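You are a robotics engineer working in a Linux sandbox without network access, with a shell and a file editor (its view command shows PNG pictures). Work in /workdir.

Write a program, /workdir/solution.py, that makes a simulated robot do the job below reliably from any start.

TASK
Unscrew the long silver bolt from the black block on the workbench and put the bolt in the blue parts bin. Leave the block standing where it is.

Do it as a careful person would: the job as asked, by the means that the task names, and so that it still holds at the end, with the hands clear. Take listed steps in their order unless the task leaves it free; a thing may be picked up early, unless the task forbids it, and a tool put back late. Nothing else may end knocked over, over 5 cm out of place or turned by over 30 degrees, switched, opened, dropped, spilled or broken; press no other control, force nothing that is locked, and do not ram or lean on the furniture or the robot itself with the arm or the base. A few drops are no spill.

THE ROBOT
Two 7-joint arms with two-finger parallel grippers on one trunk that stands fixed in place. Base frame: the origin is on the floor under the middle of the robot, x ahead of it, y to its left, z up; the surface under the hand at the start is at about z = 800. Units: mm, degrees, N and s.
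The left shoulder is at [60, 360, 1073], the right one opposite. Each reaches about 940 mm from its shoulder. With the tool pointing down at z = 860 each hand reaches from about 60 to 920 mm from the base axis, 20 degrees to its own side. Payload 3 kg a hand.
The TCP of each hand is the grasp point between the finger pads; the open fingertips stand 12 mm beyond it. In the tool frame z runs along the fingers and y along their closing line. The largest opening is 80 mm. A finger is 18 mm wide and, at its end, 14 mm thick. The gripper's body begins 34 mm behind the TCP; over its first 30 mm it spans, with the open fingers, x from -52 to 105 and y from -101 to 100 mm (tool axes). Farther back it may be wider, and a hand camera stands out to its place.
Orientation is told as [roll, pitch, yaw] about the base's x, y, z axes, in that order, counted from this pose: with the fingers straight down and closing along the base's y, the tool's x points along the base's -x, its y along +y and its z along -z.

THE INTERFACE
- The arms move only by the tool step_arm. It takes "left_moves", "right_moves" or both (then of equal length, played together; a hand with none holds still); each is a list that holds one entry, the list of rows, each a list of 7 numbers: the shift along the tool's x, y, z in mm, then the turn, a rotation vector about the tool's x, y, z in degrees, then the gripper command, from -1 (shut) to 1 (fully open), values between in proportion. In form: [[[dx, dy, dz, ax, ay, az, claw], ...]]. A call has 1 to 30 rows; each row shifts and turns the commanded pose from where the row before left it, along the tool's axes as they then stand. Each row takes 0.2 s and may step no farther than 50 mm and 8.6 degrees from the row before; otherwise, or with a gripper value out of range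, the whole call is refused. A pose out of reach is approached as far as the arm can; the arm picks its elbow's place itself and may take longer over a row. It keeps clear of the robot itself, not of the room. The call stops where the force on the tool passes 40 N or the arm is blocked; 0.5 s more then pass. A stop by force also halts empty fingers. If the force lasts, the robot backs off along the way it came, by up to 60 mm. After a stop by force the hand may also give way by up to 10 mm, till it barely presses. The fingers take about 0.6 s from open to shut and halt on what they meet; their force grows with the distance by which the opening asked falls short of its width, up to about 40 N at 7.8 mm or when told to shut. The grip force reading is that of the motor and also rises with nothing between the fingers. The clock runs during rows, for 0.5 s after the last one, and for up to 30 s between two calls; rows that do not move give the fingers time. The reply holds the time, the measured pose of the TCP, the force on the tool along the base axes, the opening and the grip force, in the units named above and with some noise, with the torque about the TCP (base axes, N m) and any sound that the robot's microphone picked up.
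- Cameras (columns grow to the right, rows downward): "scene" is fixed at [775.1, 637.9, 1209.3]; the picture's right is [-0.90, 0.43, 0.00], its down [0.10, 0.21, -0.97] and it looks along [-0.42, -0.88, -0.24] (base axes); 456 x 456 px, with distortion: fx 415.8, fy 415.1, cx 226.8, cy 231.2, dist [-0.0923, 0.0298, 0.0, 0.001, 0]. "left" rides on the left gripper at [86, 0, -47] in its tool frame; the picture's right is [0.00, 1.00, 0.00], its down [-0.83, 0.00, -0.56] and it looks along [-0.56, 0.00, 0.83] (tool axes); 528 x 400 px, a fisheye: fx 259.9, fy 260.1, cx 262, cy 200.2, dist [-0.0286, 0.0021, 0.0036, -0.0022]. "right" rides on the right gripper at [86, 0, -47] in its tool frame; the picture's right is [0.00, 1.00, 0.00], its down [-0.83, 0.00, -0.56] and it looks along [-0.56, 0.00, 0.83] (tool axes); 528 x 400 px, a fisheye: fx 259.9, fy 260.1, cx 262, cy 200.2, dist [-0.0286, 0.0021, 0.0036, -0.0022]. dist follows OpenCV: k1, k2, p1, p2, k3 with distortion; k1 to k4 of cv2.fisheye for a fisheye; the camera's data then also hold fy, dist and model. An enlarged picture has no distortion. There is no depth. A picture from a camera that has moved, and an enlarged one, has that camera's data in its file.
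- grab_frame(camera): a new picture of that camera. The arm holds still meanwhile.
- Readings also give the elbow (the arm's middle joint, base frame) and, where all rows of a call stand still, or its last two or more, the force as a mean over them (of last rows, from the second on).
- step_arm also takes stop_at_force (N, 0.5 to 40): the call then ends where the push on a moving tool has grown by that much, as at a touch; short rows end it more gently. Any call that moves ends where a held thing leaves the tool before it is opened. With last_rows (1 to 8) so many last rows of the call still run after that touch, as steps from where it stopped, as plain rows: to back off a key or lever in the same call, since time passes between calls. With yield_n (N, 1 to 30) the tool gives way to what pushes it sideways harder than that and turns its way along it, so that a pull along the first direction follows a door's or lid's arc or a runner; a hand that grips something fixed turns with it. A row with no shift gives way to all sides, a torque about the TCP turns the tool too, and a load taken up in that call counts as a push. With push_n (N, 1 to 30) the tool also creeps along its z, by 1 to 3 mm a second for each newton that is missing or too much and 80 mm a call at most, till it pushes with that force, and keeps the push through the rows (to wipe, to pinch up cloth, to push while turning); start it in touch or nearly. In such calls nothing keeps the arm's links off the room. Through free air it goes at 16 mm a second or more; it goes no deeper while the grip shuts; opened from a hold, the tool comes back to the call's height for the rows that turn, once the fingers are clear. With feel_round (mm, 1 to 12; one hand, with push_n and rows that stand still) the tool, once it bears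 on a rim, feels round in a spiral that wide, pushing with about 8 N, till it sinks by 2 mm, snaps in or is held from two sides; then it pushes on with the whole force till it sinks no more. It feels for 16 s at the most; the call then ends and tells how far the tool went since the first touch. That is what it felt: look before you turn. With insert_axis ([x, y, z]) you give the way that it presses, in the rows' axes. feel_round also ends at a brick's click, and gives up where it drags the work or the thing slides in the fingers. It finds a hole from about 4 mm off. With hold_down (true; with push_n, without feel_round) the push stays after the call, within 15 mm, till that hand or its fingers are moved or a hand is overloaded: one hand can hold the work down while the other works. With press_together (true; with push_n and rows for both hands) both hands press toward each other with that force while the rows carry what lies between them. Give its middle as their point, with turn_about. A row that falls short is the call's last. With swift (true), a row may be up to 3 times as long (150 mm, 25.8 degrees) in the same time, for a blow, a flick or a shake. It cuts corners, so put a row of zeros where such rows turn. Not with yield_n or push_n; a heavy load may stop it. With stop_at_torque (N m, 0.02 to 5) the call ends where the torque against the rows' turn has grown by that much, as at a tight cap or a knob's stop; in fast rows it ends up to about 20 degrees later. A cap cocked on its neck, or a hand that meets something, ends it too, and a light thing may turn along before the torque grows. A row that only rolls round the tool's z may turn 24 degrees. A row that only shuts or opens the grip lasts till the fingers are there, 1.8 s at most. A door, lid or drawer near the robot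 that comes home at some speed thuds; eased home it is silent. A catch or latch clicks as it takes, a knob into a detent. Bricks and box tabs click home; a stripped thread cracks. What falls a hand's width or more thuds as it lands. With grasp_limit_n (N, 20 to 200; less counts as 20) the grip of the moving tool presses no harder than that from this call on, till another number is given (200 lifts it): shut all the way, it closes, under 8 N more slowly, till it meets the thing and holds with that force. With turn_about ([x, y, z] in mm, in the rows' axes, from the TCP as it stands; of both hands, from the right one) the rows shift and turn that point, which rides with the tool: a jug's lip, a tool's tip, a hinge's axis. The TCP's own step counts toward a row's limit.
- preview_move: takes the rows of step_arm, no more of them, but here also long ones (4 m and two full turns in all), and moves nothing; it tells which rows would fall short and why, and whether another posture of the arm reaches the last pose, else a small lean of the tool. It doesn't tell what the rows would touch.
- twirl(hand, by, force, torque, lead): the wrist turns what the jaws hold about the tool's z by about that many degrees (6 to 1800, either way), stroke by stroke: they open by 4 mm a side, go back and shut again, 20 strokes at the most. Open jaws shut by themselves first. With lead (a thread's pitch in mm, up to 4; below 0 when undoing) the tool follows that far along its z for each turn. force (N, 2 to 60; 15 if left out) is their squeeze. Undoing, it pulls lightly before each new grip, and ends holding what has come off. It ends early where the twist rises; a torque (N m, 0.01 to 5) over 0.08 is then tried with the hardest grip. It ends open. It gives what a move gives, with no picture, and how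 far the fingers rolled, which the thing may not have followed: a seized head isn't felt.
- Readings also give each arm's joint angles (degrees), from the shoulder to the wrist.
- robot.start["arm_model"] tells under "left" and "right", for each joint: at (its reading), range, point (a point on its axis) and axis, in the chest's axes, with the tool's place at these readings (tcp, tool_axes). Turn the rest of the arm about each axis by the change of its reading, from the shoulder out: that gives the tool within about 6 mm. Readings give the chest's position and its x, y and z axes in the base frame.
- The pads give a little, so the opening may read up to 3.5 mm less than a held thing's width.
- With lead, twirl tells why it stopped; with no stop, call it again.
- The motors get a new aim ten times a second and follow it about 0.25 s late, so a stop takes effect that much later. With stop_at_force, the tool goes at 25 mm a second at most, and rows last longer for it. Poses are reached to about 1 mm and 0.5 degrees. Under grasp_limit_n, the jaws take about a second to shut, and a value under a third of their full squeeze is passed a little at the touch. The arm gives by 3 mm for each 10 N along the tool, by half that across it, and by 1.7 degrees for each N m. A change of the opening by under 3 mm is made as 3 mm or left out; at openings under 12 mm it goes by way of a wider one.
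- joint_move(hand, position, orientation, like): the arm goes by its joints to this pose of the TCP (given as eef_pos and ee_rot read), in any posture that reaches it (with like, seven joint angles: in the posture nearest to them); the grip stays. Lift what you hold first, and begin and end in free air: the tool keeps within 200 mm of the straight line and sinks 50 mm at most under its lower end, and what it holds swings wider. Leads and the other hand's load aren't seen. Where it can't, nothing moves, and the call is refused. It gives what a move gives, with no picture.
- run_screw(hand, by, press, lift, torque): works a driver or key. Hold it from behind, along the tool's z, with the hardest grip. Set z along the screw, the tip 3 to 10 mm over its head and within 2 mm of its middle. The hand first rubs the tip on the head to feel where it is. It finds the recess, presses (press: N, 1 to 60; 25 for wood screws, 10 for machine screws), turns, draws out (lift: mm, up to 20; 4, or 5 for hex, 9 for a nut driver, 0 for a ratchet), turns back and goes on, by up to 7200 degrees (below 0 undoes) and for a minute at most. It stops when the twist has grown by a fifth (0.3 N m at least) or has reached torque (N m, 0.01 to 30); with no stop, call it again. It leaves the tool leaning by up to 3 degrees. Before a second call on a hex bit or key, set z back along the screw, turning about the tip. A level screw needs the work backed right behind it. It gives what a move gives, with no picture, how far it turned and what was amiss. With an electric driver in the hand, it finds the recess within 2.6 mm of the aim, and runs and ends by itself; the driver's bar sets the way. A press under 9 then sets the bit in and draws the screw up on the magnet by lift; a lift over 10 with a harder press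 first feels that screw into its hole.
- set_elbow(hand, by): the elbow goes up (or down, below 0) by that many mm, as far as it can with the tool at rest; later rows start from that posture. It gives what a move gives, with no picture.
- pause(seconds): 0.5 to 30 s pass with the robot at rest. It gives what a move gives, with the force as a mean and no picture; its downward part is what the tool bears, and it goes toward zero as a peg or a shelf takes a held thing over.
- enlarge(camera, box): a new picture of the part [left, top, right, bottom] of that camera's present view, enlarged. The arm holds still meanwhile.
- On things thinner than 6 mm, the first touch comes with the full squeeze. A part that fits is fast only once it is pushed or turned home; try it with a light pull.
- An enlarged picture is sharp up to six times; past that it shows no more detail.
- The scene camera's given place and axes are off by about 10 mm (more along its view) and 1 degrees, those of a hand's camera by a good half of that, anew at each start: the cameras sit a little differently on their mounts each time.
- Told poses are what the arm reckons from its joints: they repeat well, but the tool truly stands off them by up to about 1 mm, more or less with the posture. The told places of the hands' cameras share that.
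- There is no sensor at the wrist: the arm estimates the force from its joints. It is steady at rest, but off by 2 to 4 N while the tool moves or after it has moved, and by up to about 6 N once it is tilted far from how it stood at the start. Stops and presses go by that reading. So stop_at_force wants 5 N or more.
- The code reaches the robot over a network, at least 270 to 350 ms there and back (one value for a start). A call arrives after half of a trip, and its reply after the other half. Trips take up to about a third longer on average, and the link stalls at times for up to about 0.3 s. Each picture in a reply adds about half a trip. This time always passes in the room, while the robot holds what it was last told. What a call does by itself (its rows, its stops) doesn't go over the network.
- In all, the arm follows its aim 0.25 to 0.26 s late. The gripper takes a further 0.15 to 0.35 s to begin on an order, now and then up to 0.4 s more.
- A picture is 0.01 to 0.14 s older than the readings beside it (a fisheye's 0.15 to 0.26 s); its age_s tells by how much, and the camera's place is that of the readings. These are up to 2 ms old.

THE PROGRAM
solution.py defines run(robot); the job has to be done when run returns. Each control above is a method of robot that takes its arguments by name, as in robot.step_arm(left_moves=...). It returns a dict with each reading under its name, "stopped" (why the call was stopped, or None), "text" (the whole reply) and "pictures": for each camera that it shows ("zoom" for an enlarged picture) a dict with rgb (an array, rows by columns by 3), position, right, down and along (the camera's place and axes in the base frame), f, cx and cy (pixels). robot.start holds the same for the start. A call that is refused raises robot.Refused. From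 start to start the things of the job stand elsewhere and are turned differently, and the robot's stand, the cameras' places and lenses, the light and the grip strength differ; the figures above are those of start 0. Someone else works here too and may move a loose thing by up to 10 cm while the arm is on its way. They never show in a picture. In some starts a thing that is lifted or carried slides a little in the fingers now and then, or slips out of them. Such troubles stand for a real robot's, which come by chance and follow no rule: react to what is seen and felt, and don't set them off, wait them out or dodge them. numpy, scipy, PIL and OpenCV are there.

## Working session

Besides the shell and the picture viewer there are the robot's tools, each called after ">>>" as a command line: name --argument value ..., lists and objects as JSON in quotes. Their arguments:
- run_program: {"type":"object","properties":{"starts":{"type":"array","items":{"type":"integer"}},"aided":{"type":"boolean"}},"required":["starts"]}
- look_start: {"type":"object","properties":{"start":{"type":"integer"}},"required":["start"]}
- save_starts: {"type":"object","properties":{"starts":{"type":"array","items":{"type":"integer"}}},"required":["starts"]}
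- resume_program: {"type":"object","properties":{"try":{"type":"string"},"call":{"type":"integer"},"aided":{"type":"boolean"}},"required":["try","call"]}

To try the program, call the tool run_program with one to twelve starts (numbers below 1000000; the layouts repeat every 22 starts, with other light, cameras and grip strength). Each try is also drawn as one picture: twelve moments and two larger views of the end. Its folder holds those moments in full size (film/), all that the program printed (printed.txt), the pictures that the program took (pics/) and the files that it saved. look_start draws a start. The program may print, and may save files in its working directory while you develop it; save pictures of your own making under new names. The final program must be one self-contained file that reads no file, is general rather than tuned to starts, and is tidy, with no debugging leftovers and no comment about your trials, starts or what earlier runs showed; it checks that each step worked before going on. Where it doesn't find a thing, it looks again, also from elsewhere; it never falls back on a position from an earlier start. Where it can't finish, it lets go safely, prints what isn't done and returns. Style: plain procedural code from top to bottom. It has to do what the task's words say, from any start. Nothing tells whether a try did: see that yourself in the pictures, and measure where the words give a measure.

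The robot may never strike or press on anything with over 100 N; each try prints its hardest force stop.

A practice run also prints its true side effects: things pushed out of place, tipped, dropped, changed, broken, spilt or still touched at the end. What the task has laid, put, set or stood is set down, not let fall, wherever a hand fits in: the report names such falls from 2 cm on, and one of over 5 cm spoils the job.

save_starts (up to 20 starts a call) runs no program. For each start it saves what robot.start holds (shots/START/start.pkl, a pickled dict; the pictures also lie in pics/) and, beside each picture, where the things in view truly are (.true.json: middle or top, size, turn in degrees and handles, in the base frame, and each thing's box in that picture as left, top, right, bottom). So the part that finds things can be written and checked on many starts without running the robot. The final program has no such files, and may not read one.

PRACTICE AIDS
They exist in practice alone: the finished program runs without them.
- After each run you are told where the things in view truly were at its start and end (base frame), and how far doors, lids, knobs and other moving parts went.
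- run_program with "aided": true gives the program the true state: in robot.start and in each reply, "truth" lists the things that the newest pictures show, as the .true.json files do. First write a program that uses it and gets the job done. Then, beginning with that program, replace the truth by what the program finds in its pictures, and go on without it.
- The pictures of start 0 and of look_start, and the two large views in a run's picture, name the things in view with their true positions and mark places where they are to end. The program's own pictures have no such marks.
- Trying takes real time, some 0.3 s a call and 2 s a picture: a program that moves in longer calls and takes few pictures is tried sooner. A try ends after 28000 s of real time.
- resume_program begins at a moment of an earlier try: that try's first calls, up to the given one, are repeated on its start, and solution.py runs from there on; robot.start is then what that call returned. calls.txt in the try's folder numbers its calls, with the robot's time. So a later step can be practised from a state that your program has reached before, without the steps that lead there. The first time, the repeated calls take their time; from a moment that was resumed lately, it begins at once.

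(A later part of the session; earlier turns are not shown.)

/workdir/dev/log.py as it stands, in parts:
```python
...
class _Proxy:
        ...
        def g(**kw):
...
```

```bash
cd /workdir && cp dev/base.py dev/base_old.py && cp dev/steps.py dev/steps_old.py && cat > dev/base.py <<'E'
"""Unscrew the long bolt from the black block and lay it in the blue parts bin.

Lengths are in mm and angles in degrees; places are in the base frame.
A thing on the bench has a pose (x, y, yaw). A box is a pair of its lowest and its highest corner.
"""
from itertools import product

import cv2
import numpy as np
from scipy.optimize import least_squares
from scipy.spatial.transform import Rotation

# The robot.
SIDES = {"left": 1, "right": -1}
SHOULDER = np.array([60.0, 360.0])
REACH = 795.0                   # level distance from the shoulder to the wrist
WRIST = 210.0                   # behind the TCP
FINGERTIP = 12.0                # beyond the TCP
CAMERA_OUT = 86.0               # from the tool's axis
TOOL_DOWN = np.diag([-1.0, 1.0, -1.0])
HAND_BOXES = [((-22, -101, -70), (22, 101, -34)),       # in the tool's axes: the body's end,
              ((-32, -101, -110), (32, 101, -70)),      # its wider part,
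              ((-52, -17, -82), (-22, 17, -44)),        # the casing on its back
              ((70, -17, -82), (105, 17, -47))]         # and the camera

# The things. Places on them count from the middle of the foot; the bin's low front is toward its -y.
BENCH = 800.0
BLOCK_HEIGHT = 65.5
BLOCK = np.array(list(product((-30.5, 30.5), (-27.5, 27.5), (0, BLOCK_HEIGHT))))
BLOCK_BOX = ((-31, -31, 0), (31, 31, BLOCK_HEIGHT))
BIN_HEIGHT = 76.0
BIN_FLOOR = 3.0
BIN = np.array([[side * x, y, z] for side in (-1, 1) for x, y, z in
                [(51, 48, 3), (47, 57, 15), (50.5, 67.5, BIN_HEIGHT), (0, 67.5, BIN_HEIGHT), (51, -55.5, BIN_HEIGHT),
                 (49, -67, 37), (45, -65, 16), (51, -42, 5)]])
BIN_BOX = ((-52, -69, 0), (52, 69, BIN_HEIGHT))
BIN_WALLS = [((-52, -69, 0), (-42, 69, BIN_HEIGHT)), ((42, -69, 0), (52, 69, BIN_HEIGHT)),
             ((-52, 54, 0), (52, 69, BIN_HEIGHT)), ((-52, -69, 0), (52, -58, 39)),
             ((-52, -69, 0), (52, -48, 16)), ((-52, -69, 0), (52, 69, BIN_FLOOR))]
BOLT_LENGTH = 49.0
HEAD_FLATS = 11.1
PITCH = 1.27

# The way of working.
STROKE = 240                    # a multiple of the head's 60 degrees
PRESS = 8                       # N; keeps the loose block from turning along
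OVER_HEAD = 1.0                 # of the TCP, for the head to lie mid-way on the pads
CARRY_Z = BENCH + BIN_HEIGHT + BOLT_LENGTH + 18


class GiveUp(Exception):
    """A step can't be done; the text says why."""


def trace(*words):
    pass


# ---------------------------------------------------------------- geometry

def flat_turn(yaw):
    a = np.radians(yaw)
    return np.array([[np.cos(a), -np.sin(a)], [np.sin(a), np.cos(a)]])


def heading(yaw):
    return flat_turn(yaw)[:, 0]


def bearing(way):
    return np.degrees(np.arctan2(way[1], way[0]))


def nearest_angle(angle, near, period=360.0):
    return near + (angle - near + period / 2) % period - period / 2


def tool_axes(angles):
    return Rotation.from_euler("xyz", angles, degrees=True).as_matrix() @ TOOL_DOWN


def stand(corners, pose):
    """Where the corners of a thing are when it stands at that pose."""
    return np.c_[corners[:, :2] @ flat_turn(pose[2]).T + pose[:2], corners[:, 2] + BENCH]


def seen_from(pose, points):
    """The points' level places in the axes of a thing at that pose."""
    return (points[..., :2] - pose[:2]) @ flat_turn(pose[2])


def hand_points(opening):
    """Points that fill the hand, in the tool's axes."""
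    half = opening / 2
    fingers = [((-9, -half - 14, -8), (9, half + 14, FINGERTIP)), ((-9, -half - 24, -34), (9, half + 24, -8))]
    return np.array([point for box in HAND_BOXES + fingers for point in
                     product(*(np.linspace(low, high, 2 + int((high - low) / 8)) for low, high in zip(*box)))])


def lowest_level(offsets, spot, obstacles, margin):
    """How low the TCP may sink over spot, for points at these offsets from it to clear each (pose, box)."""
    level = -np.inf
    for pose, (low, high) in obstacles:
        local = seen_from(pose, offsets[:, :2] + spot)
        over = np.all((local > np.array(low[:2]) - margin) & (local < np.array(high[:2]) + margin), axis=1)
        level = max(level, BENCH + high[2] + 3 - offsets[over, 2].min(initial=np.inf))
    return level


def lens(pic):
    matrix = np.array([[pic["f"], 0, pic["cx"]], [0, pic.get("fy", pic["f"]), pic["cy"]], [0, 0, 1]], float)
    return matrix, np.array(pic.get("dist", np.zeros(5)), float)


def pixel_rays(pic, pixels):
    """The directions in which these pixels look."""
    undistort = cv2.fisheye.undistortPoints if pic.get("model") == "fisheye" else cv2.undistortPoints
    xy = undistort(np.asarray(pixels, float).reshape(-1, 1, 2), *lens(pic)).reshape(-1, 2)
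    return xy[:, :1] * pic["right"] + xy[:, 1:] * pic["down"] + pic["along"]


def project(pic, points):
    """The pixels at which a hand camera, or its enlarged picture, shows these points."""
    seen = (np.reshape(points, (-1, 3)) - pic["position"]) @ np.array([pic["right"], pic["down"], pic["along"]]).T
    matrix, dist = lens(pic)
    if pic.get("model") == "fisheye":
        off = np.maximum(np.hypot(seen[:, 0], seen[:, 1]), 1e-9)
        angle = np.arctan2(off, seen[:, 2])
        scale = angle * (1 + sum(k * angle ** (2 * i + 2) for i, k in enumerate(dist))) / off
    else:
        scale = 1 / np.maximum(seen[:, 2], 1e-9)
    return seen[:, :2] * scale[:, None] * np.diag(matrix)[:2] + matrix[:2, 2]


def on_level(pic, rays, z):
    """Where rays from the camera meet the level z."""
    return pic["position"][:2] + rays[:, :2] * ((z - pic["position"][2]) / np.minimum(rays[:, 2:], -1e-3))


# ------------------------------------------------------------------ motion

def new_arm(robot, hand):
    """All that is kept about one arm."""
    arm = {"robot": robot, "hand": hand,
           "now": robot.start,              # its last readings
           "opening": 80.0,                 # as commanded
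           "camera_error": np.zeros(3),     # of the camera's told place, in the tool's axes
           "bolt": None,                    # the ends of the held bolt, in the tool's axes
           "last_held": None}               # where the hand last had the bolt
    arm["aim"] = pose_of(arm)               # the commanded pose, which the readings scatter about
    return arm


def reading(arm, name):
    return np.array(arm["now"][arm["hand"] + "_" + name], float)


def pose_of(arm):
    """x, y, z, roll, pitch, yaw of the TCP."""
    return np.r_[reading(arm, "eef_pos"), reading(arm, "ee_rot")]


def holding(arm):
    return arm["opening"] == 0 and reading(arm, "opening") > 2.5


def shortfall(arm, spot, angles=(0, 0, 0)):
    """The level way by which the TCP, turned so, would fall short of the spot."""
    out = spot[:2] - WRIST * tool_axes(angles)[:2, 2] - SHOULDER * [1, SIDES[arm["hand"]]]
    return out * max(0.0, 1 - REACH / np.linalg.norm(out))


def reaches(arm, spot, angles=(0, 0, 0)):
    return not shortfall(arm, spot, angles).any()


def easy_yaw(arm):
    """The yaw, counted on from the present one, that puts the last joint in the middle of its range."""
    model = arm["robot"].start["arm_model"][arm["hand"]]
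    sense = -np.sign(np.dot(model["axis"][6], model["tool_axes"][2]))
    return pose_of(arm)[5] + sense * (np.mean(model["range"][6]) - reading(arm, "joint angles")[6])


def easy_yaws(arm, yaw):
    """Of a yaw and its opposite, those that the last joint has room for."""
    easy = easy_yaw(arm)
    return [a for a in (nearest_angle(yaw, easy), nearest_angle(yaw + 180, easy)) if abs(a - easy) < 130]


def play(arm, steps, **limits):
    """Run steps (shift and turn, in tool axes) with the opening that is set. Returns why they stopped, or None."""
    rows = [[*map(float, step), arm["opening"] / 40 - 1] for step in steps]
    for first in range(0, len(rows), 30):
        held = holding(arm)
        arm["now"] = arm["robot"].step_arm(**{arm["hand"] + "_moves": [rows[first:first + 30]]}, **limits)
        if held:
            arm["last_held"] = pose_of(arm)[:2]
        if arm["now"]["stopped"]:
            break
    return arm["now"]["stopped"]


def move(arm, place, angles=None, step=35.0, **limits):
    """Go along a straight line, turning the way that the wrist has room for. Returns why it stopped, or None."""
    here, aim = pose_of(arm), arm["aim"]
    aim[5] = nearest_angle(aim[5], here[5])
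    aim += (here - aim) * np.where(np.abs(here - aim) > 2, 1, 0.3)
    goal = np.r_[place, aim[3:] if angles is None else (*angles[:2], nearest_angle(angles[2], easy_yaw(arm)))]
    way = goal - aim
    count = int(np.ceil(max(1, np.linalg.norm(way[:3]) / step, np.linalg.norm(way[3:]) / 7.5)))
    frames = [tool_axes(pose[3:]) for pose in np.linspace(aim, goal, count + 1)]
    arm["aim"] = goal
    return play(arm, [[*(a.T @ way[:3] / count), *Rotation.from_matrix(a.T @ b).as_rotvec(degrees=True)]
                      for a, b in zip(frames, frames[1:])], **limits)


def travel(arm, spot, z, yaw, lean=(0, 0)):
    """A move through free air, as far as the hand reaches. It is finished even if the bolt slips out on the way."""
    place, held = np.r_[spot[:2] - shortfall(arm, spot, (*lean, yaw)), z], holding(arm)
    stopped = move(arm, place, (*lean, yaw))
    if stopped and held and not holding(arm):
        stopped = move(arm, place, (*lean, yaw))
    if stopped:
        raise GiveUp("the %s arm was stopped on its way (%s)" % (arm["hand"], stopped))


def rise(arm, z):
    for _ in range(2):
        if pose_of(arm)[2] < z - 6:
            move(arm, np.r_[pose_of(arm)[:2], z])


def set_opening(arm, opening):
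    arm["opening"] = float(opening)
    play(arm, np.zeros((3, 6)))
    return reading(arm, "opening")


# ------------------------------------------------------------------ vision

def corrected(arm, pic):
    return dict(pic, position=pic["position"] + tool_axes(pose_of(arm)[3:]) @ arm["camera_error"])


def picture(arm):
    pic = corrected(arm, arm["robot"].grab_frame(camera=arm["hand"])["pictures"][arm["hand"]])
    arm["view"] = pic, pose_of(arm)
    return pic


def close_up(arm, point, half):
    """An enlarged picture of the pixels within half of where that point is seen; the last picture tells where."""
    (pic, then), here = arm["view"], pose_of(arm)
    pixel = project(pic, then[:3] + tool_axes(then[3:]) @ tool_axes(here[3:]).T @ (point - here[:3]))[0]
    u, v = np.clip(pixel, half, np.array(pic["rgb"].shape[1::-1]) - half).astype(int).tolist()
    box = [u - half, v - half, u + half, v + half]
    return corrected(arm, arm["robot"].enlarge(camera=arm["hand"], box=box)["pictures"]["zoom"])


def smooth(pic):
    return cv2.GaussianBlur(pic["rgb"].astype(np.float32), (0, 0), 0.8)


def fingertip_row(pic):
    """The rows above this one never show the hand's own fingers."""
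    return int(min(pic["cy"] + 0.25 * pic["f"], len(pic["rgb"])))


def is_blue(rgb):
    return rgb[..., 2] > 1.6 * rgb[..., :2].max(axis=2) + 12


def black_mask(pic):
    rgb = smooth(pic)[:fingertip_row(pic)]
    value = rgb.max(axis=2)
    bright = np.percentile(value, 75)
    return (value < 0.45 * bright) & (value - rgb.min(axis=2) < 0.12 * bright)


def disc(width):
    return cv2.getStructuringElement(cv2.MORPH_ELLIPSE, (width, width))


def outlines(mask, smallest):
    """The outer borders of a mask's blobs, the largest first."""
    mask = cv2.morphologyEx(mask.astype(np.uint8), cv2.MORPH_OPEN, np.ones((3, 3), np.uint8))
    found, _ = cv2.findContours(mask, cv2.RETR_EXTERNAL, cv2.CHAIN_APPROX_NONE)
    found = sorted((c for c in found if cv2.contourArea(c) > smallest), key=cv2.contourArea, reverse=True)
    return [c.reshape(-1, 2) for c in found]


def fit_outline(pic, outline, cut, corners):
    """Stand a thing with these corners on the bench so that it fills the outline: its pose and the misfit.

    Where the outline is cut off by the picture's edge, the thing may reach farther.
    """
    level = BENCH + corners[:, 2].max() / 2
    seen = on_level(pic, pixel_rays(pic, outline), level)
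    compass = np.array([heading(a) for a in range(0, 360, 10)])
    extent = (seen @ compass.T).max(axis=0)
    open_ended = cut[(seen @ compass.T).argmax(axis=0)]
    if open_ended.mean() > 0.6:
        return None, np.inf

    def shown(pose):
        return on_level(pic, stand(corners, pose) - pic["position"], level)

    def misfit(pose):
        over = (shown(pose) @ compass.T).max(axis=0) - extent
        return np.where(open_ended, np.minimum(over, 0), over)

    def stray(pose):
        """Corners in a notch of the outline tell the bin's front from its back."""
        inside = [cv2.pointPolygonTest(np.float32(seen), point, True) for point in shown(pose).tolist()]
        return 0 if cut.any() else np.sum(np.minimum(inside, 0) ** 2)

    best = min((least_squares(misfit, [*seen.mean(axis=0), yaw], max_nfev=25) for yaw in range(0, 360, 45)),
               key=lambda fit: fit.cost + stray(fit.x))
    return best.x, np.sqrt(2 * best.cost / np.sum(~open_ended))


def find_thing(pic, mask, corners, tolerance):
    """The pose of the blob that is shaped most like the thing, or None."""
    fits = []
    for outline in outlines(mask, 120)[:12]:
        rays = pixel_rays(pic, outline)
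        span = np.ptp(on_level(pic, rays, BENCH + corners[:, 2].max() / 2), axis=0).max()
        if rays[:, 2].max() < -0.2 and 0.7 < span / np.ptp(corners[:, :2], axis=0).max() < 2.6:
            cut = np.any((outline < 2) | (outline > np.array(mask.shape[::-1]) - 3), axis=1)
            fits.append(fit_outline(pic, outline, cut, corners))
    pose, misfit = min(fits, key=lambda fit: fit[1], default=(None, np.inf))
    trace("fit", len(corners), None if pose is None else pose.round(1).tolist(), round(float(misfit), 1))
    return pose if misfit < tolerance else None


def find_block(pic):
    return find_thing(pic, black_mask(pic), BLOCK, 5.0)


def find_bin(pic):
    return find_thing(pic, is_blue(smooth(pic)), BIN, 8.0)


def find_head(pic):
    """The bolt's head as a bright spot on the block, seen from above.

    Returns the slope of the ray to its middle, its width as a slope, the yaw of a corner,
    and how like a hexagon it is (1 at best); or None.
    """
    black = black_mask(pic)
    blobs = outlines(black, 0.03 * black.size)
    if not blobs:
        return None
    block = cv2.fillConvexPoly(np.zeros(black.shape, np.uint8), cv2.convexHull(blobs[0]), 1)
    grey = smooth(pic)[:len(black)].mean(axis=2)
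    dark = np.median(grey[black & (block > 0)])
    depth = cv2.distanceTransform(block & (grey > dark + 0.15 * (np.percentile(grey, 75) - dark)), cv2.DIST_L2, 5)
    radius = depth.max()
    if radius < 6:
        return None
    off = np.linalg.norm(np.indices(black.shape).T - np.unravel_index(depth.argmax(), depth.shape), axis=2).T
    bright = np.median(grey[off < 0.8 * radius])
    spots = outlines((grey > dark + 0.45 * (bright - dark)) & (block > 0) & (off < 1.7 * radius), radius ** 2)
    if not spots:
        return None
    rays = pixel_rays(pic, spots[0])
    border = rays[:, :2] / -rays[:, 2:]
    moments = cv2.moments(np.float32(border * 1000))
    middle = np.array([moments["m10"], moments["m01"]]) / moments["m00"] / 1000
    width = np.sqrt(moments["m00"] / np.sin(np.pi / 3)) / 1000
    spokes = (border - middle) @ np.array([1, 1j])
    around = np.linspace(-np.pi, np.pi, 180, endpoint=False)
    profile = np.interp(around, np.angle(spokes), np.abs(spokes), period=2 * np.pi)
    sixth = np.mean(profile * np.exp(6j * around))
    return middle, width, np.degrees(np.angle(sixth)) / 6, 2 * abs(sixth) ** 2 / np.var(profile)


def find_rods(pic, spot):
    """The two ends of each dark, narrow thing that lies on the bench or in the blue bin near that spot."""
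    places = spot[:2] + np.mgrid[-200:200, -200:200].T.astype(float)
    pixels = project(pic, np.dstack([places, np.full((400, 400), BENCH + 4)])).reshape(400, 400, 2)
    plan = cv2.remap(smooth(pic)[:fingertip_row(pic)], np.float32(pixels), None, cv2.INTER_LINEAR)
    shade = plan[..., 2]
    ground = cv2.morphologyEx(shade, cv2.MORPH_CLOSE, disc(19))
    dark = (shade < 0.72 * ground) & (ground > 0.4 * np.median(shade[shade > 0])) & ~is_blue(plan)
    rods = []
    for outline in outlines(cv2.morphologyEx(dark.astype(np.uint8), cv2.MORPH_CLOSE, disc(5)), 50):
        points = places[outline[:, 1], outline[:, 0]]
        axes = np.linalg.svd(points - points.mean(axis=0), full_matrices=False)[2]
        along, across = axes @ points.T
        trace("rod", points.mean(axis=0).round().tolist(), np.ptp(along).round(), np.ptp(across).round())
        if np.ptp(across) < HEAD_FLATS + 6:
            rods.append(np.array([[along.min(), across.mean()], [along.max(), across.mean()]]) @ axes)
    return rods
E
cat > dev/steps.py <<'E'


# -------------------------------------------------------- finding the head

def look_round(arms, finders):
    """Look down from high above the bench, from place after place, till each finder has found its thing."""
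    found = [None] * len(finders)
    for x, y in [(380, 220), (520, 200), (300, 380), (560, 420)]:
        for arm in arms:
            rise(arm, BENCH + 250)
            travel(arm, np.array([x, SIDES[arm["hand"]] * y]), BENCH + 350, 0)
            pic = picture(arm)
            found = [finder(pic) if pose is None else pose for finder, pose in zip(finders, found)]
        if all(pose is not None for pose in found):
            break
    return found


def park(arm):
    rise(arm, BENCH + 250)
    travel(arm, np.array([300, SIDES[arm["hand"]] * 480]), BENCH + 350, 0)


def sight_head(arm, spot, yaw):
    """Bring the camera straight over the head. Returns its place, its top's level and a corner's yaw, or None."""
    for _ in range(5):
        travel(arm, spot + CAMERA_OUT * heading(yaw), BENCH + 195, yaw)
        pic = close_up(arm, np.r_[spot, BENCH + BLOCK_HEIGHT], 70)
        head = find_head(pic)
        trace("head", head and np.r_[head].round(3).tolist())
        if head is None:
            return None
        slope, width, corner, likeness = head
        distance = HEAD_FLATS / width
        spot = pic["position"][:2] + slope * np.clip(distance, 120, 160)
        if np.linalg.norm(slope) < 0.025 and likeness > 0.6:
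            return spot, pic["position"][2] - distance, corner
    return None


def locate_head(arm, block):
    """The head's place, its top's level and a corner's yaw, and the camera's level error; or None.

    That error turns with the hand, so sightings from three sides tell it from the head's place.
    """
    yaws = [yaw for yaw in easy_yaw(arm) + np.arange(120, -121, -40)
            if reaches(arm, block[:2] + (CAMERA_OUT + 20) * heading(yaw))]
    if len(yaws) < 3:
        return None
    yaws = [yaws[0], yaws[len(yaws) // 2], yaws[-1]]
    sights = []
    for yaw in yaws:
        sights.append(sight_head(arm, sights[-1][0] if sights else block[:2], yaw))
        if sights[-1] is None:
            return None
    spots, tops, corners = zip(*sights)
    system = np.vstack([np.c_[np.eye(2), -flat_turn(yaw)] for yaw in yaws])
    solution = np.linalg.lstsq(system, np.concatenate(spots), rcond=None)[0]
    trace("located", solution.round(1).tolist(), np.abs(system @ solution - np.concatenate(spots)).max().round(2), np.round(tops, 1).tolist())
    if np.abs(system @ solution - np.concatenate(spots)).max() > 1.0:
        return None
    return solution[:2], np.mean(tops), corners[-1], solution[2:]


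def reach_head(arm, block):
    """Feel the head's top and bring the open fingers round it, square to two flats. Returns its place, or None."""
    travel(arm, block, BENCH + 240, 0)
    block = find_block(picture(arm))
    head = None if block is None else locate_head(arm, block)
    if head is None:
        return None
    spot, top, corner, error = head
    set_opening(arm, 0)
    travel(arm, spot, top + FINGERTIP + 45, nearest_angle(corner, easy_yaw(arm) - STROKE / 2, 60))
    touched = (move(arm, np.r_[spot, top + FINGERTIP + 18], stop_at_force=8)
               or move(arm, np.r_[spot, top + FINGERTIP - 22], step=1.5, stop_at_force=5))
    felt = pose_of(arm)[2] - FINGERTIP
    trace("top", felt)
    rise(arm, felt + FINGERTIP + 10)
    if not touched or abs(felt - top) > 22 or felt < BENCH + BLOCK_HEIGHT + 10:
        return None
    arm["camera_error"] += TOOL_DOWN @ np.r_[error, felt - top]
    set_opening(arm, 22)
    return None if move(arm, np.r_[spot, felt + OVER_HEAD], stop_at_force=8) else np.r_[spot, felt]


# -------------------------------------------------------------- unscrewing

def block_turned(arm, spot, block):
    """By how much the block has turned about the bolt since it stood at that pose; 0 if it isn't made out."""
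    seen = find_block(picture(arm))
    if seen is None:
        return 0.0
    swing = nearest_angle(bearing(seen[:2] - spot) - bearing(block[:2] - spot), 0)
    return nearest_angle(seen[2] - block[2], swing, 90)


def turn_block(arm, by):
    """Lift the block just off the bench by its bolt, turn it and set it down."""
    place, angles = pose_of(arm)[:3], np.array([0, 0, pose_of(arm)[5] + by])
    move(arm, place + [0, 0, 8], step=3)
    move(arm, place + [0, 0, 8], angles)
    move(arm, place, step=3)


def comes_out(arm, spot):
    """Lift the bolt a little. If it is still threaded the block follows, and looks the same round the hole."""
    place, before = pose_of(arm)[:3], picture(arm)
    move(arm, place + [0, 0, 14], step=5)
    u, v = project(before, np.r_[spot, BENCH + BLOCK_HEIGHT])[0].astype(int)
    likeness = cv2.matchTemplate(smooth(picture(arm))[v - 24:v + 8, u - 22:u + 22],
                                 smooth(before)[v - 22:v + 6, u - 20:u + 20], cv2.TM_CCOEFF_NORMED).max()
    trace("likeness", likeness)
    if likeness > 0.85:
        move(arm, place, step=3)
    return likeness <= 0.85


def unscrew(arm, head, block):
    """Turn the bolt out stroke by stroke, pressing down lightly. Returns whether it came out."""
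    spot, top, free_top = head[:2], head[2], BENCH + BLOCK_HEIGHT + BOLT_LENGTH
    to_go = 60 * max(1, round(((free_top - top) / PITCH * 360 + STROKE / 2) / 60))
    press = PRESS
    for _ in range(to_go // STROKE + 8):
        if not HEAD_FLATS - 3.5 < set_opening(arm, 0) < HEAD_FLATS + 2.5:
            break
        turn = to_go % STROKE or STROKE
        before = pose_of(arm)[2]
        if play(arm, [np.zeros(6)] * 5 + [[0, 0, 0, 0, 0, -10]] * (turn // 10), push_n=press):
            break
        arm["aim"][5] += turn
        to_go = max(0, to_go - turn)
        turned = block_turned(arm, spot, block)
        trace("rise", turn, round(pose_of(arm)[2] - before, 1), round(turned))
        if abs(turned) > 12:
            turn_block(arm, -turned)
            turn, press = turn - turned, min(press + 3, 2 * PRESS)
            to_go += 60 * max(0, round(turned / 60))
        if to_go == 0 and comes_out(arm, spot):
            arm["bolt"] = np.array([[0, 0, OVER_HEAD], [0, 0, OVER_HEAD + BOLT_LENGTH]])
            return True
        top = min(top + PITCH * turn / 360, free_top)
        set_opening(arm, 21)
        yaw = nearest_angle(arm["aim"][5], easy_yaw(arm) - STROKE / 2, 60)
        for _ in range(2):      # the second move takes out the height that the press left in the aim
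            travel(arm, spot, top + OVER_HEAD, yaw)
    set_opening(arm, 30)
    return False


def take_out(arms):
    """Get the bolt out of the block with the arm that is better placed.

    Returns that arm, the other one, and the poses of the block and of the bin.
    """
    for _ in range(4):
        block, bin_ = look_round(arms, [find_block, find_bin])
        if block is None or bin_ is None:
            raise GiveUp("the %s wasn't found" % ("black block" if block is None else "blue bin"))
        arm, other = sorted(arms, key=lambda a: max(np.linalg.norm(thing[:2] - SHOULDER * [1, SIDES[a["hand"]]])
                                                    for thing in (block, bin_)))
        park(other)
        head = reach_head(arm, block)
        block = None if head is None else find_block(picture(arm))
        if block is not None and unscrew(arm, head, block):
            return arm, other, block, bin_
    raise GiveUp("the bolt couldn't be found or turned out")


# ----------------------------------------------------------------- the bin

def sight_bin(arm, other, bin_):
    """Go over the bin, looking again till it is seen where it was expected. Returns its pose and that picture."""
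    rise(arm, CARRY_Z)
    for _ in range(6):
        yaw = min(easy_yaws(arm, bin_[2]), key=lambda a: (not reaches(arm, bin_[:2] + 45 * heading(a)),
                                                          abs(a - easy_yaw(arm))))
        travel(arm, bin_[:2] + 45 * heading(yaw), CARRY_Z, yaw)
        pic = picture(arm)
        seen = find_bin(pic)
        if seen is not None and np.linalg.norm(seen[:2] - bin_[:2]) < 12:
            if abs(nearest_angle(seen[2] - bin_[2], 0, 180)) < 20:
                return seen, pic
        if seen is None:
            rise(arm, BENCH + 300)
            seen = find_bin(picture(arm))
        if seen is None:
            seen, = look_round([other, arm], [find_bin])
            park(other)
        if seen is None:
            break
        bin_ = seen
    raise GiveUp("the blue bin wasn't found again")


def within_bin(bin_, points, margin):
    return np.all(np.abs(seen_from(bin_, points) - [0, 1]) < np.array([42, 53]) - margin)


def plan_release(arm, bin_, block, opening):
    """The place and angles of the TCP that bring the held bolt lowest into the bin, or None."""
    hand = hand_points(opening)
    obstacles = [(bin_, wall) for wall in BIN_WALLS] + [(block, BLOCK_BOX)]
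    plans = []
    for angles in product((0, -9, 9, -18, 18), (0, -15, 15), easy_yaws(arm, bin_[2])):
        offsets, ends = hand @ tool_axes(angles).T, arm["bolt"] @ tool_axes(angles).T
        touch = BENCH + BIN_FLOOR - ends[:, 2].min()
        for x, y in product((0, -15, 15, -27, 27), (0, -10, 10, -20, 20, 30)):
            spot = bin_[:2] + flat_turn(bin_[2]) @ [x, y]
            if reaches(arm, spot, angles) and within_bin(bin_, ends[:, :2] + spot, 6):
                level = max(touch, lowest_level(offsets, spot, obstacles, 2.5))
                cost = level + ends[:, 2].mean() + 0.1 * abs(angles[1]) + 0.03 * np.hypot(x, y)
                plans.append((cost, np.r_[spot, level], angles, level - touch))
    return min(plans, key=lambda plan: plan[0])[1:] if plans else None


def lay_down(arm, bin_, block):
    """Lower the bolt onto the bin's floor with a leaning hand, so that it lies down as the fingers let go."""
    opening = min(80, reading(arm, "opening") + 8)
    plan = plan_release(arm, bin_, block, opening)
    if plan is None:
        raise GiveUp("the blue bin is out of reach")
    place, angles, gap = plan
    trace("release", seen_from(bin_, place).round().tolist(), place[2].round(1), np.round(angles).tolist(), round(gap, 1))
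    travel(arm, place, CARRY_Z, angles[2], angles[:2])
    if holding(arm) and not move(arm, place + [0, 0, 18], stop_at_force=8):
        move(arm, place - [0, 0, 2], step=1, stop_at_force=5)
    if holding(arm) and pose_of(arm)[2] - place[2] + gap < 30:
        set_opening(arm, opening)
        move(arm, pose_of(arm)[:3] + [0, 0, 20], step=2)


# --------------------------------------------------- a bolt that slipped out

def look_for_bolt(arm, spot):
    """Look down on a spot. Returns the ends of the nearest thing that lies there and is as long as the bolt, or None."""
    yaw = min(easy_yaws(arm, 0), key=lambda a: not reaches(arm, spot + 60 * heading(a)))
    travel(arm, spot + 60 * heading(yaw), BENCH + 200, yaw)
    bolts = [ends for ends in find_rods(picture(arm), spot) if abs(np.linalg.norm(ends[1] - ends[0]) - BOLT_LENGTH) < 11]
    return min(bolts, key=lambda ends: np.linalg.norm(ends.mean(axis=0) - spot), default=None)


def search_bench(arm, block, bin_):
    """Search where the bolt was last held, along the way it was carried, and all round. Returns its ends, or None."""
    near = arm["last_held"]
    for spot in [near, (block[:2] + bin_[:2]) / 2, block[:2]] + [near + 120 * heading(a) for a in range(0, 360, 60)]:
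        ends = look_for_bolt(arm, spot)
        if ends is not None:
            closer = look_for_bolt(arm, ends.mean(axis=0))
            return ends if closer is None else closer
    return None


def plan_grip(arm, ends, obstacles):
    """The place, angles and opening for taking the lying bolt, across or end to end, clear of obstacles; or None."""
    along = bearing(ends[1] - ends[0])
    grips = [(skew, shift, 30) for skew in (0, -15, 15, -30, 30) for shift in (0, -12, 12)] + [(90, 0, 66)]
    plans = []
    for skew, shift, opening in grips:
        hand = hand_points(opening)
        for angles in product((0,), (0, -20, 20, -40, 40), easy_yaws(arm, along + skew)):
            offsets = hand @ tool_axes(angles).T
            level = BENCH - offsets[:, 2].min()
            tips = offsets[offsets[:, 2] < BENCH + 6 - level].mean(axis=0)
            spot = ends.mean(axis=0) + shift * heading(along) - tips[:2]
            margin = next((m for m in (9, 6, 3, 0, -4, -8, -12) if lowest_level(offsets, spot, obstacles, m) < level), None)
            if margin is not None and reaches(arm, spot, angles):
                cost = min(abs(skew), 45) + abs(angles[1]) / 2 + abs(shift) / 2 + 0.8 * (9 - margin) ** 2
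                plans.append((cost, np.r_[spot, level], angles, opening, (skew, shift, margin)))
    trace("grip", plans and [np.round(p, 1).tolist() for p in min(plans, key=lambda plan: plan[0])])
    return min(plans, key=lambda plan: plan[0])[1:4] if plans else None


def pick_up(arm, ends, block, bin_):
    """Feel for the bench with the fingertips round the lying bolt, and shut them just above it."""
    plan = plan_grip(arm, ends, [(bin_, BIN_BOX), (block, BLOCK_BOX)])
    if plan is None:
        raise GiveUp("the bolt slipped out and lies where the hand doesn't fit")
    place, angles, opening = plan
    before = place - 25 * tool_axes(angles)[:, 2]
    set_opening(arm, opening)
    travel(arm, before, CARRY_Z, angles[2], angles[:2])
    if not (move(arm, before, stop_at_force=8) or move(arm, place + [0, 0, 4], step=3, stop_at_force=6)):
        move(arm, place - [0, 0, 5], step=0.7, stop_at_force=5)
    if pose_of(arm)[2] < place[2] + 3:
        move(arm, np.r_[place[:2], pose_of(arm)[2] + 1])
        set_opening(arm, 0)
        arm["bolt"] = (np.c_[ends, [BENCH + 4] * 2] - place) @ tool_axes(angles)
        move(arm, before, step=5)


def let_go(arm):
    """Set down what the hand holds on what is under it, and draw the hand clear."""
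    if holding(arm):
        move(arm, np.r_[pose_of(arm)[:2], BENCH + FINGERTIP], step=4, stop_at_force=5)
        set_opening(arm, min(80, reading(arm, "opening") + 14))
    rise(arm, BENCH + 200)


# ----------------------------------------------------------------- the job

def do_job(arms):
    arm, other, block, bin_ = take_out(arms)
    for _ in range(14):
        bin_, pic = sight_bin(arm, other, bin_)
        if holding(arm):
            lay_down(arm, bin_, block)
        elif any(within_bin(bin_, ends.mean(axis=0), 0) for ends in find_rods(pic, bin_)):
            rise(arm, BENCH + 250)
            return
        else:
            ends = search_bench(arm, block, bin_)
            if ends is None:        # it may have dropped back into its hole
                arm, other, block, bin_ = take_out(arms)
            else:
                pick_up(arm, ends, block, bin_)
    raise GiveUp("the bolt couldn't be brought into the bin")


def run(robot):
    arms = [new_arm(robot, hand) for hand in SIDES]
    try:
        do_job(arms)
    except (GiveUp, robot.Refused) as why:
        for arm in arms:
            let_go(arm)
        print("Not done: the bolt isn't in the blue bin, because %s." % why)
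E
cat > /tmp/g.py <<'E'
import sys, glob, pickle, re, numpy as np, cv2
sys.path.insert(0,'dev')
import base as B
out=[]
B.trace=lambda *w: out.append(w)
for s in range(11):
  d='runs/011_start%d'%s
  L=open(d+'/log.txt').read().split('\n')
  loc=[l for l in L if l.startswith('   # located')][0]; g=re.findall(r'\[([^\]]*)\]',loc); sol=np.array(g[0].split(),float); top=np.mean(np.array(g[2].split(),float))
  hand={'l':'left','r':'right'}[[l.split()[3] for l in L if 'push_n' in l][0]]
  for f in sorted(glob.glob(d+'/p*_%s.pkl'%hand))[-2:]+sorted(glob.glob(d+'/p*_%s.pkl'%hand))[-3:-2]:
    pic,T=pickle.load(open(f,'rb'))
    if pic['position'][2]<980: continue
    yaw=np.degrees(np.arctan2(pic['right'][1],pic['right'][0]))-90
    pic['position']=np.array(pic['position'])+np.r_[-B.flat_turn(yaw)@sol[2:],904.5-top]
    t=[t for t in T if t['name']=='parts bin' and t['centre'][1]>-400][0]; b=[t for t in T if t['name']=='long bolt'][0]
    out.clear(); p=B.find_bin(pic); e=None if p is None else np.r_[p[:2]-t['centre'][:2],B.nearest_angle(p[2]-t['yaw'],0)].round().tolist()
    m=out[0][-1]; out.clear(); B.find_rods(pic,pic['position'][:2]+60*B.heading(yaw))
    print(f[9:-8],int(pic['position'][2]),'bin err',e,m,'bolt',b['centre'] if b['centre'][2]<820 else '',[(o[1],float(o[2]),float(o[3])) for o in out if o[3]<17 and 30<o[2]<70])
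E
python3 /tmp/g.py
```

```text
start0/p130_r 1054 bin err [-1.0, -1.0, 1.0] 0.4 bolt [619.0, -281.0, 807.0] [([815.0, -472.0], 31.0, 6.0)]
start0/p121_r 994 bin err [0.0, -2.0, 0.0] 0.5 bolt  [([548.0, -481.0], 33.0, 5.0)]
start1/p124_r 1046 bin err [-2.0, -2.0, 0.0] 0.5 bolt [729.0, -245.0, 807.0] [([842.0, -134.0], 69.0, 3.0), ([842.0, -74.0], 44.0, 3.0)]
start1/p115_r 985 bin err [-3.0, -3.0, 0.0] 1.7 bolt  [([747.0, -131.0], 38.0, 5.0)]
start2/p121_r 1043 bin err [1.0, -1.0, 1.0] 0.4 bolt [579.0, -196.0, 807.0] []
start2/p112_r 985 bin err [1.0, -1.0, 1.0] 0.2 bolt  [([454.0, -417.0], 52.0, 8.0), ([530.0, -109.0], 36.0, 13.0)]
start3/p133_ 1048 bin err [-1.0, -2.0, -0.0] 0.5 bolt [304.0, -96.0, 807.0] []
start3/p124_ 988 bin err [-2.0, -2.0, -0.0] 0.5 bolt  [([192.0, -30.0], 62.0, 13.0)]
start4/p121_ 1071 bin err [-4.0, 0.0, 0.0] 0.9 bolt [591.0, 64.0, 804.0] [([592.0, 64.0], 46.0, 8.0)]
start5/p116_r 977 bin err [0.0, -2.0, -0.0] 0.8 bolt  []
start5/p119_r 977 bin err [0.0, -2.0, -0.0] 0.9 bolt  []
start5/p113_r 977 bin err [0.0, -2.0, -0.0] 0.8 bolt  []
start6/p123_r 1040 bin err [-2.0, 0.0, 0.0] 0.3 bolt [692.0, -198.0, 807.0] []
start6/p114_r 980 bin err [-3.0, 0.0, -0.0] 0.5 bolt  []
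start7/p119_r 1060 bin err [2.0, 6.0, 0.0] 1.4 bolt [465.0, 28.0, 804.0] [([467.0, 27.0], 50.0, 11.0)]
start8/p145_r 979 bin err [-0.0, -3.0, -0.0] 0.7 bolt  []
start8/p148_r 1139 bin err [-1.0, -4.0, -0.0] 0.6 bolt  []
start8/p143_r 1140 bin err [-0.0, -4.0, -0.0] 0.7 bolt  []
start9/p121_r 1045 bin err [-1.0, 1.0, 1.0] 0.5 bolt [529.0, -100.0, 807.0] []
start9/p112_r 985 bin err [-2.0, 2.0, 0.0] 0.5 bolt  [([661.0, -95.0], 42.0, 5.0)]
start10/p134_ 1050 bin err [-1.0, 0.0, 1.0] 0.4 bolt [448.0, -4.0, 807.0] []
start10/p125_ 990 bin err [-1.0, 2.0, -0.0] 0.7 bolt  []
```

```bash
cd /workdir && cat > /tmp/g.py <<'E'
import sys, glob, pickle, re, numpy as np, cv2
sys.path.insert(0,'dev')
import base as B
rows=[]
for f in ['0/p130_right','1/p124_right','2/p121_right','3/p133_left','6/p123_right','9/p121_right','10/p134_left']:
    pic,T=pickle.load(open('runs/011_start%s.pkl'%f,'rb'))
    b=[t for t in T if t['name']=='long bolt'][0]
    spot=np.array(b['centre'][:2])
    places = spot[:2] + np.mgrid[-70:70, -70:70].T.astype(float)
    pixels = B.project(pic, np.dstack([places, np.full((140, 140), 804)])).reshape(140, 140, 2)
    plan = cv2.remap(B.smooth(pic), np.float32(pixels), None, cv2.INTER_LINEAR)
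    shade=plan[...,2]; ground=cv2.morphologyEx(shade, cv2.MORPH_CLOSE, B.disc(19))
    ratio=plan[...,:2].max(axis=2)/(shade+1)
    a=np.uint8(np.dstack([np.clip(shade/ground*255,0,255)]*3)); r=np.uint8(np.dstack([np.clip(ratio*255,0,255)]*3))
    m=np.uint8(np.dstack([shade<0.72*ground, ~B.is_blue(plan), ratio>0.42])*255)
    rows.append(np.vstack([np.uint8(plan),a,r,m]))
cv2.imwrite('/tmp/m.png',cv2.resize(np.hstack(rows),None,fx=1.5,fy=1.5,interpolation=0)[...,::-1])
E
python3 /tmp/g.py
```

```text
/tmp/g.py:14: RuntimeWarning: invalid value encountered in divide
  a=np.uint8(np.dstack([np.clip(shade/ground*255,0,255)]*3)); r=np.uint8(np.dstack([np.clip(ratio*255,0,255)]*3))
/tmp/g.py:14: RuntimeWarning: invalid value encountered in cast
  a=np.uint8(np.dstack([np.clip(shade/ground*255,0,255)]*3)); r=np.uint8(np.dstack([np.clip(ratio*255,0,255)]*3))
```

View /tmp/m.png

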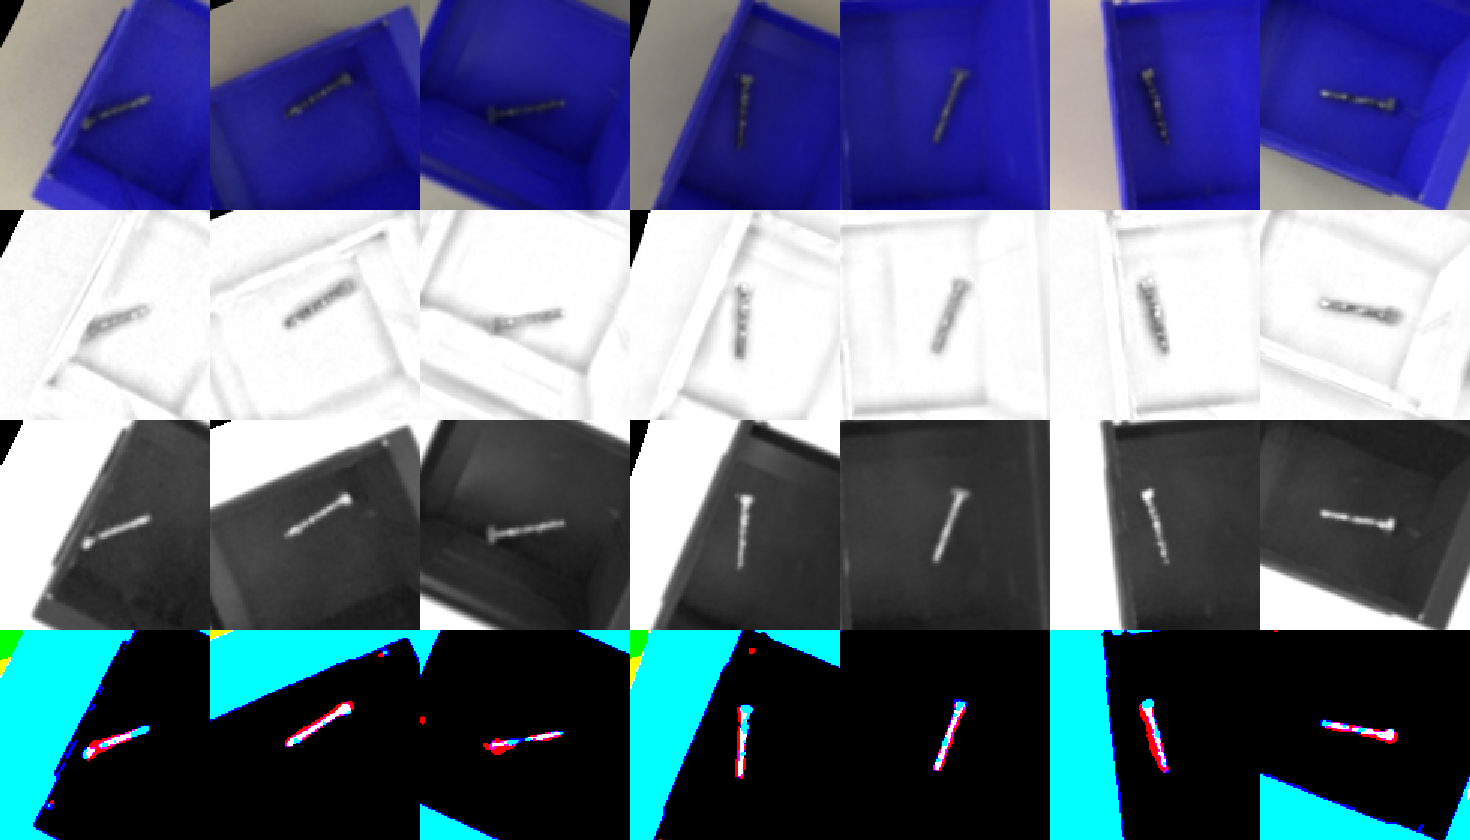

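```bash
cd /workdir && python3 - <<'E'
s=open('dev/base.py').read()
i=s.index('def find_rods')
s=s[:i]+'''def plan_view(pic, spot, half):
    """The bench round a spot as seen from straight above, a pixel for each mm; and the place of each pixel."""
    places = spot[:2] + np.mgrid[-half:half, -half:half].T.astype(float)
    pixels = project(pic, np.insert(places, 2, BENCH + 4, axis=2)).reshape(places.shape)
    return cv2.remap(smooth(pic)[:fingertip_row(pic)], np.float32(pixels), None, cv2.INTER_LINEAR), places


def find_lying_bolt(pic, spot):
    """The two ends of the dark rod of the bolt's size that lies on the bench nearest to that spot, or None."""
    plan, places = plan_view(pic, spot, 160)
    shade = plan[..., 2]
    ground = cv2.morphologyEx(shade, cv2.MORPH_CLOSE, disc(19))
    dark = (shade < 0.72 * ground) & (ground > 0.4 * np.median(shade[shade > 0])) & ~is_blue(plan)
    rods = []
    for outline in outlines(cv2.morphologyEx(dark.astype(np.uint8), cv2.MORPH_CLOSE, disc(5)), 120):
        points = places[outline[:, 1], outline[:, 0]]
        axes = np.linalg.svd(points - points.mean(axis=0), full_matrices=False)[2]
        along, across = axes @ points.T
        trace("rod", points.mean(axis=0).round().tolist(), np.ptp(along).round(), np.ptp(across).round())
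        if abs(np.ptp(along) - BOLT_LENGTH) < 10 and abs(np.ptp(across) - HEAD_FLATS) < 5.5:
            rods.append(np.array([[along.min(), across.mean()], [along.max(), across.mean()]]) @ axes)
    return min(rods, key=lambda ends: np.linalg.norm(ends.mean(axis=0) - spot), default=None)


def on_bin_floor(bin_, points, margin):
    return np.all(np.abs(seen_from(bin_, points)) < np.array(BIN_INSIDE) - margin, axis=-1)


def lies_in_bin(pic, bin_):
    """Whether something narrow and paler than the blue lies on the bin's floor."""
    plan, places = plan_view(pic, bin_, 90)
    paleness = plan[..., :2].max(axis=2) / (plan[..., 2] + 1)
    narrow = (cv2.morphologyEx(paleness, cv2.MORPH_TOPHAT, disc(17)) > 0.15) & on_bin_floor(bin_, places, -3)
    trace("in bin", [cv2.contourArea(o) for o in outlines(narrow, 5)])
    return bool(outlines(narrow, 50))
'''
s=s.replace("BIN_FLOOR = 3.0\n","BIN_FLOOR = 3.0\nBIN_INSIDE = (42, 53)           # half its width and length\n")
open('dev/base.py','w').write(s)
s=open('dev/steps.py').read()
i=s.index('def within_bin'); j=s.index('def plan_release'); s=s[:i]+s[j:]
s=s.replace("within_bin(bin_, ends[:, :2] + spot, 6)","on_bin_floor(bin_, ends[:, :2] + spot, 6).all()")
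i=s.index('def look_for_bolt'); j=s.index('def plan_grip')
s=s[:i]+'''def look_down(arm, spot):
    """A picture from nearly straight over the spot."""
    yaw = min(easy_yaws(arm, 0) + easy_yaws(arm, 90),
              key=lambda a: (np.linalg.norm(shortfall(arm, spot + 60 * heading(a))), abs(a - easy_yaw(arm))))
    travel(arm, spot + 60 * heading(yaw), BENCH + 200, yaw)
    return picture(arm)


def search_bench(arm, block, bin_):
    """Search where the bolt was last held, along the way it was carried, and all round. Returns its ends, or None."""
    near = arm["last_held"]
    for spot in [near, (block[:2] + bin_[:2]) / 2, block[:2]] + [near + 120 * heading(a) for a in range(0, 360, 60)]:
        ends = find_lying_bolt(look_down(arm, spot), spot)
        if ends is not None:
            ends = find_lying_bolt(look_down(arm, ends.mean(axis=0)), ends.mean(axis=0))
        if ends is not None:
            return ends
    return None


'''+s[j:]
s=s.replace("elif any(within_bin(bin_, ends.mean(axis=0), 0) for ends in find_rods(pic, bin_)):","elif lies_in_bin(pic, bin_) or lies_in_bin(look_down(arm, bin_[:2]), bin_):")
open('dev/steps.py','w').write(s)
E
sed -i 's/out.clear(); B.find_rods(pic,.*$/pass/' /tmp/g.py
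cat > /tmp/g.py <<'E'
import sys, glob, pickle, re, numpy as np, cv2
sys.path.insert(0,'dev')
import base as B
out=[]
B.trace=lambda *w: out.append(w)
for s in range(11):
  d='runs/011_start%d'%s
  L=open(d+'/log.txt').read().split('\n')
  loc=[l for l in L if l.startswith('   # located')][0]; g=re.findall(r'\[([^\]]*)\]',loc); sol=np.array(g[0].split(),float); top=np.mean(np.array(g[2].split(),float))
  hand={'l':'left','r':'right'}[[l.split()[3] for l in L if 'push_n' in l][0]]
  R=[]
  for f in sorted(glob.glob(d+'/p*_%s.pkl'%hand))[-1:]+sorted(glob.glob(d+'/p*_%s.pkl'%hand))[-3:-2]:
    pic,T=pickle.load(open(f,'rb'))
    if pic['position'][2]<970: continue
    yaw=np.degrees(np.arctan2(pic['right'][1],pic['right'][0]))-90
    pic['position']=np.array(pic['position'])+np.r_[-B.flat_turn(yaw)@sol[2:],904.5-top]
    b=[t for t in T if t['name']=='long bolt'][0]
    p=B.find_bin(pic); out.clear(); B.lies_in_bin(pic,p); R.append((b['centre'][2],out[0][1]))
  print(s,R)
E
python3 /tmp/g.py; cat dev/base.py dev/steps.py dev/log.py > solution.py && python3 -c "import solution" && rm -f log.txt
cat > dev/sum.py <<'E'
import sys, re, glob
for d in sorted(glob.glob('runs/%s_start*' % sys.argv[1]), key=lambda s: int(s.split('start')[1])):
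    L = open(d + '/log.txt').read().split('\n')
    g = lambda k: [l.strip()[2+len(k):].strip() for l in L if l.startswith('   # ' + k)]
    T = [l for l in L if l.startswith('   T')]
    def seq(name):
        out = []
        for l in T:
            m = re.search(name + r' \[(-?\d+), (-?\d+), (\d+)\] y(-?\d+) t(\d+)', l)
            if m: out.append(tuple(map(int, m.groups())))
        return out
    bl, bi, bo = seq('block'), seq('bin'), seq('bolt')
    push = [l for l in L if 'push_n' in l]
    grip = re.search(r' o (\S+) (\S+)', push[0]).groups() if push else ''
    print(d[5:], push and push[0].split()[3], 'grip', *grip, 'heads', len(g('head')), 'top', *[x[:5] for x in g('top')], 'like', *[x[:4] for x in g('likeness')], 'inbin', *g('in bin'))
    print('    rise', ' '.join(x.split()[1] for x in g('rise')), 'turned', max([abs(int(x.split()[2])) for x in g('rise')] or [0]), 'release', *g('release'))
    if bl: print('    block', bl[0][:2], bl[-1][:2], bl[-1][3], 'bin', bi[0][:2], bi[0][3], bi[-1][:2], bi[-1][3], 'bolt', bo[-1])
    for x in g('grip'): print('    grip', x)
    for l in L:
        if re.search('left the tool|reach|blocked|sound|heard|40 N', l): print('    !', l[:12], re.search(r'} (\[.*?\])', l).group(1), l[l.index('j7'):][:110])
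    p = open(d + '/printed.txt').read().strip()
    if p: print('    printed:', p[-300:])
E
```

```text
0 [(807.0, [244.0]), (914.0, [])]
1 [(807.0, [244.0]), (916.0, [341.0, 61.0, 14.0, 6.0])]
2 [(807.0, [208.0]), (919.0, [13.0])]
3 [(807.0, [214.5]), (918.0, [195.5, 11.0])]
4 [(804.0, [])]
5 [(918.0, []), (918.0, [])]
6 [(807.0, [245.0]), (916.0, [314.5])]
7 [(804.0, [13.0])]
8 [(1080.0, []), (1081.0, [])]
9 [(807.0, [208.0]), (915.0, [123.0, 57.5, 52.0])]
10 [(807.0, [227.5]), (918.0, [197.0, 80.0])]
```

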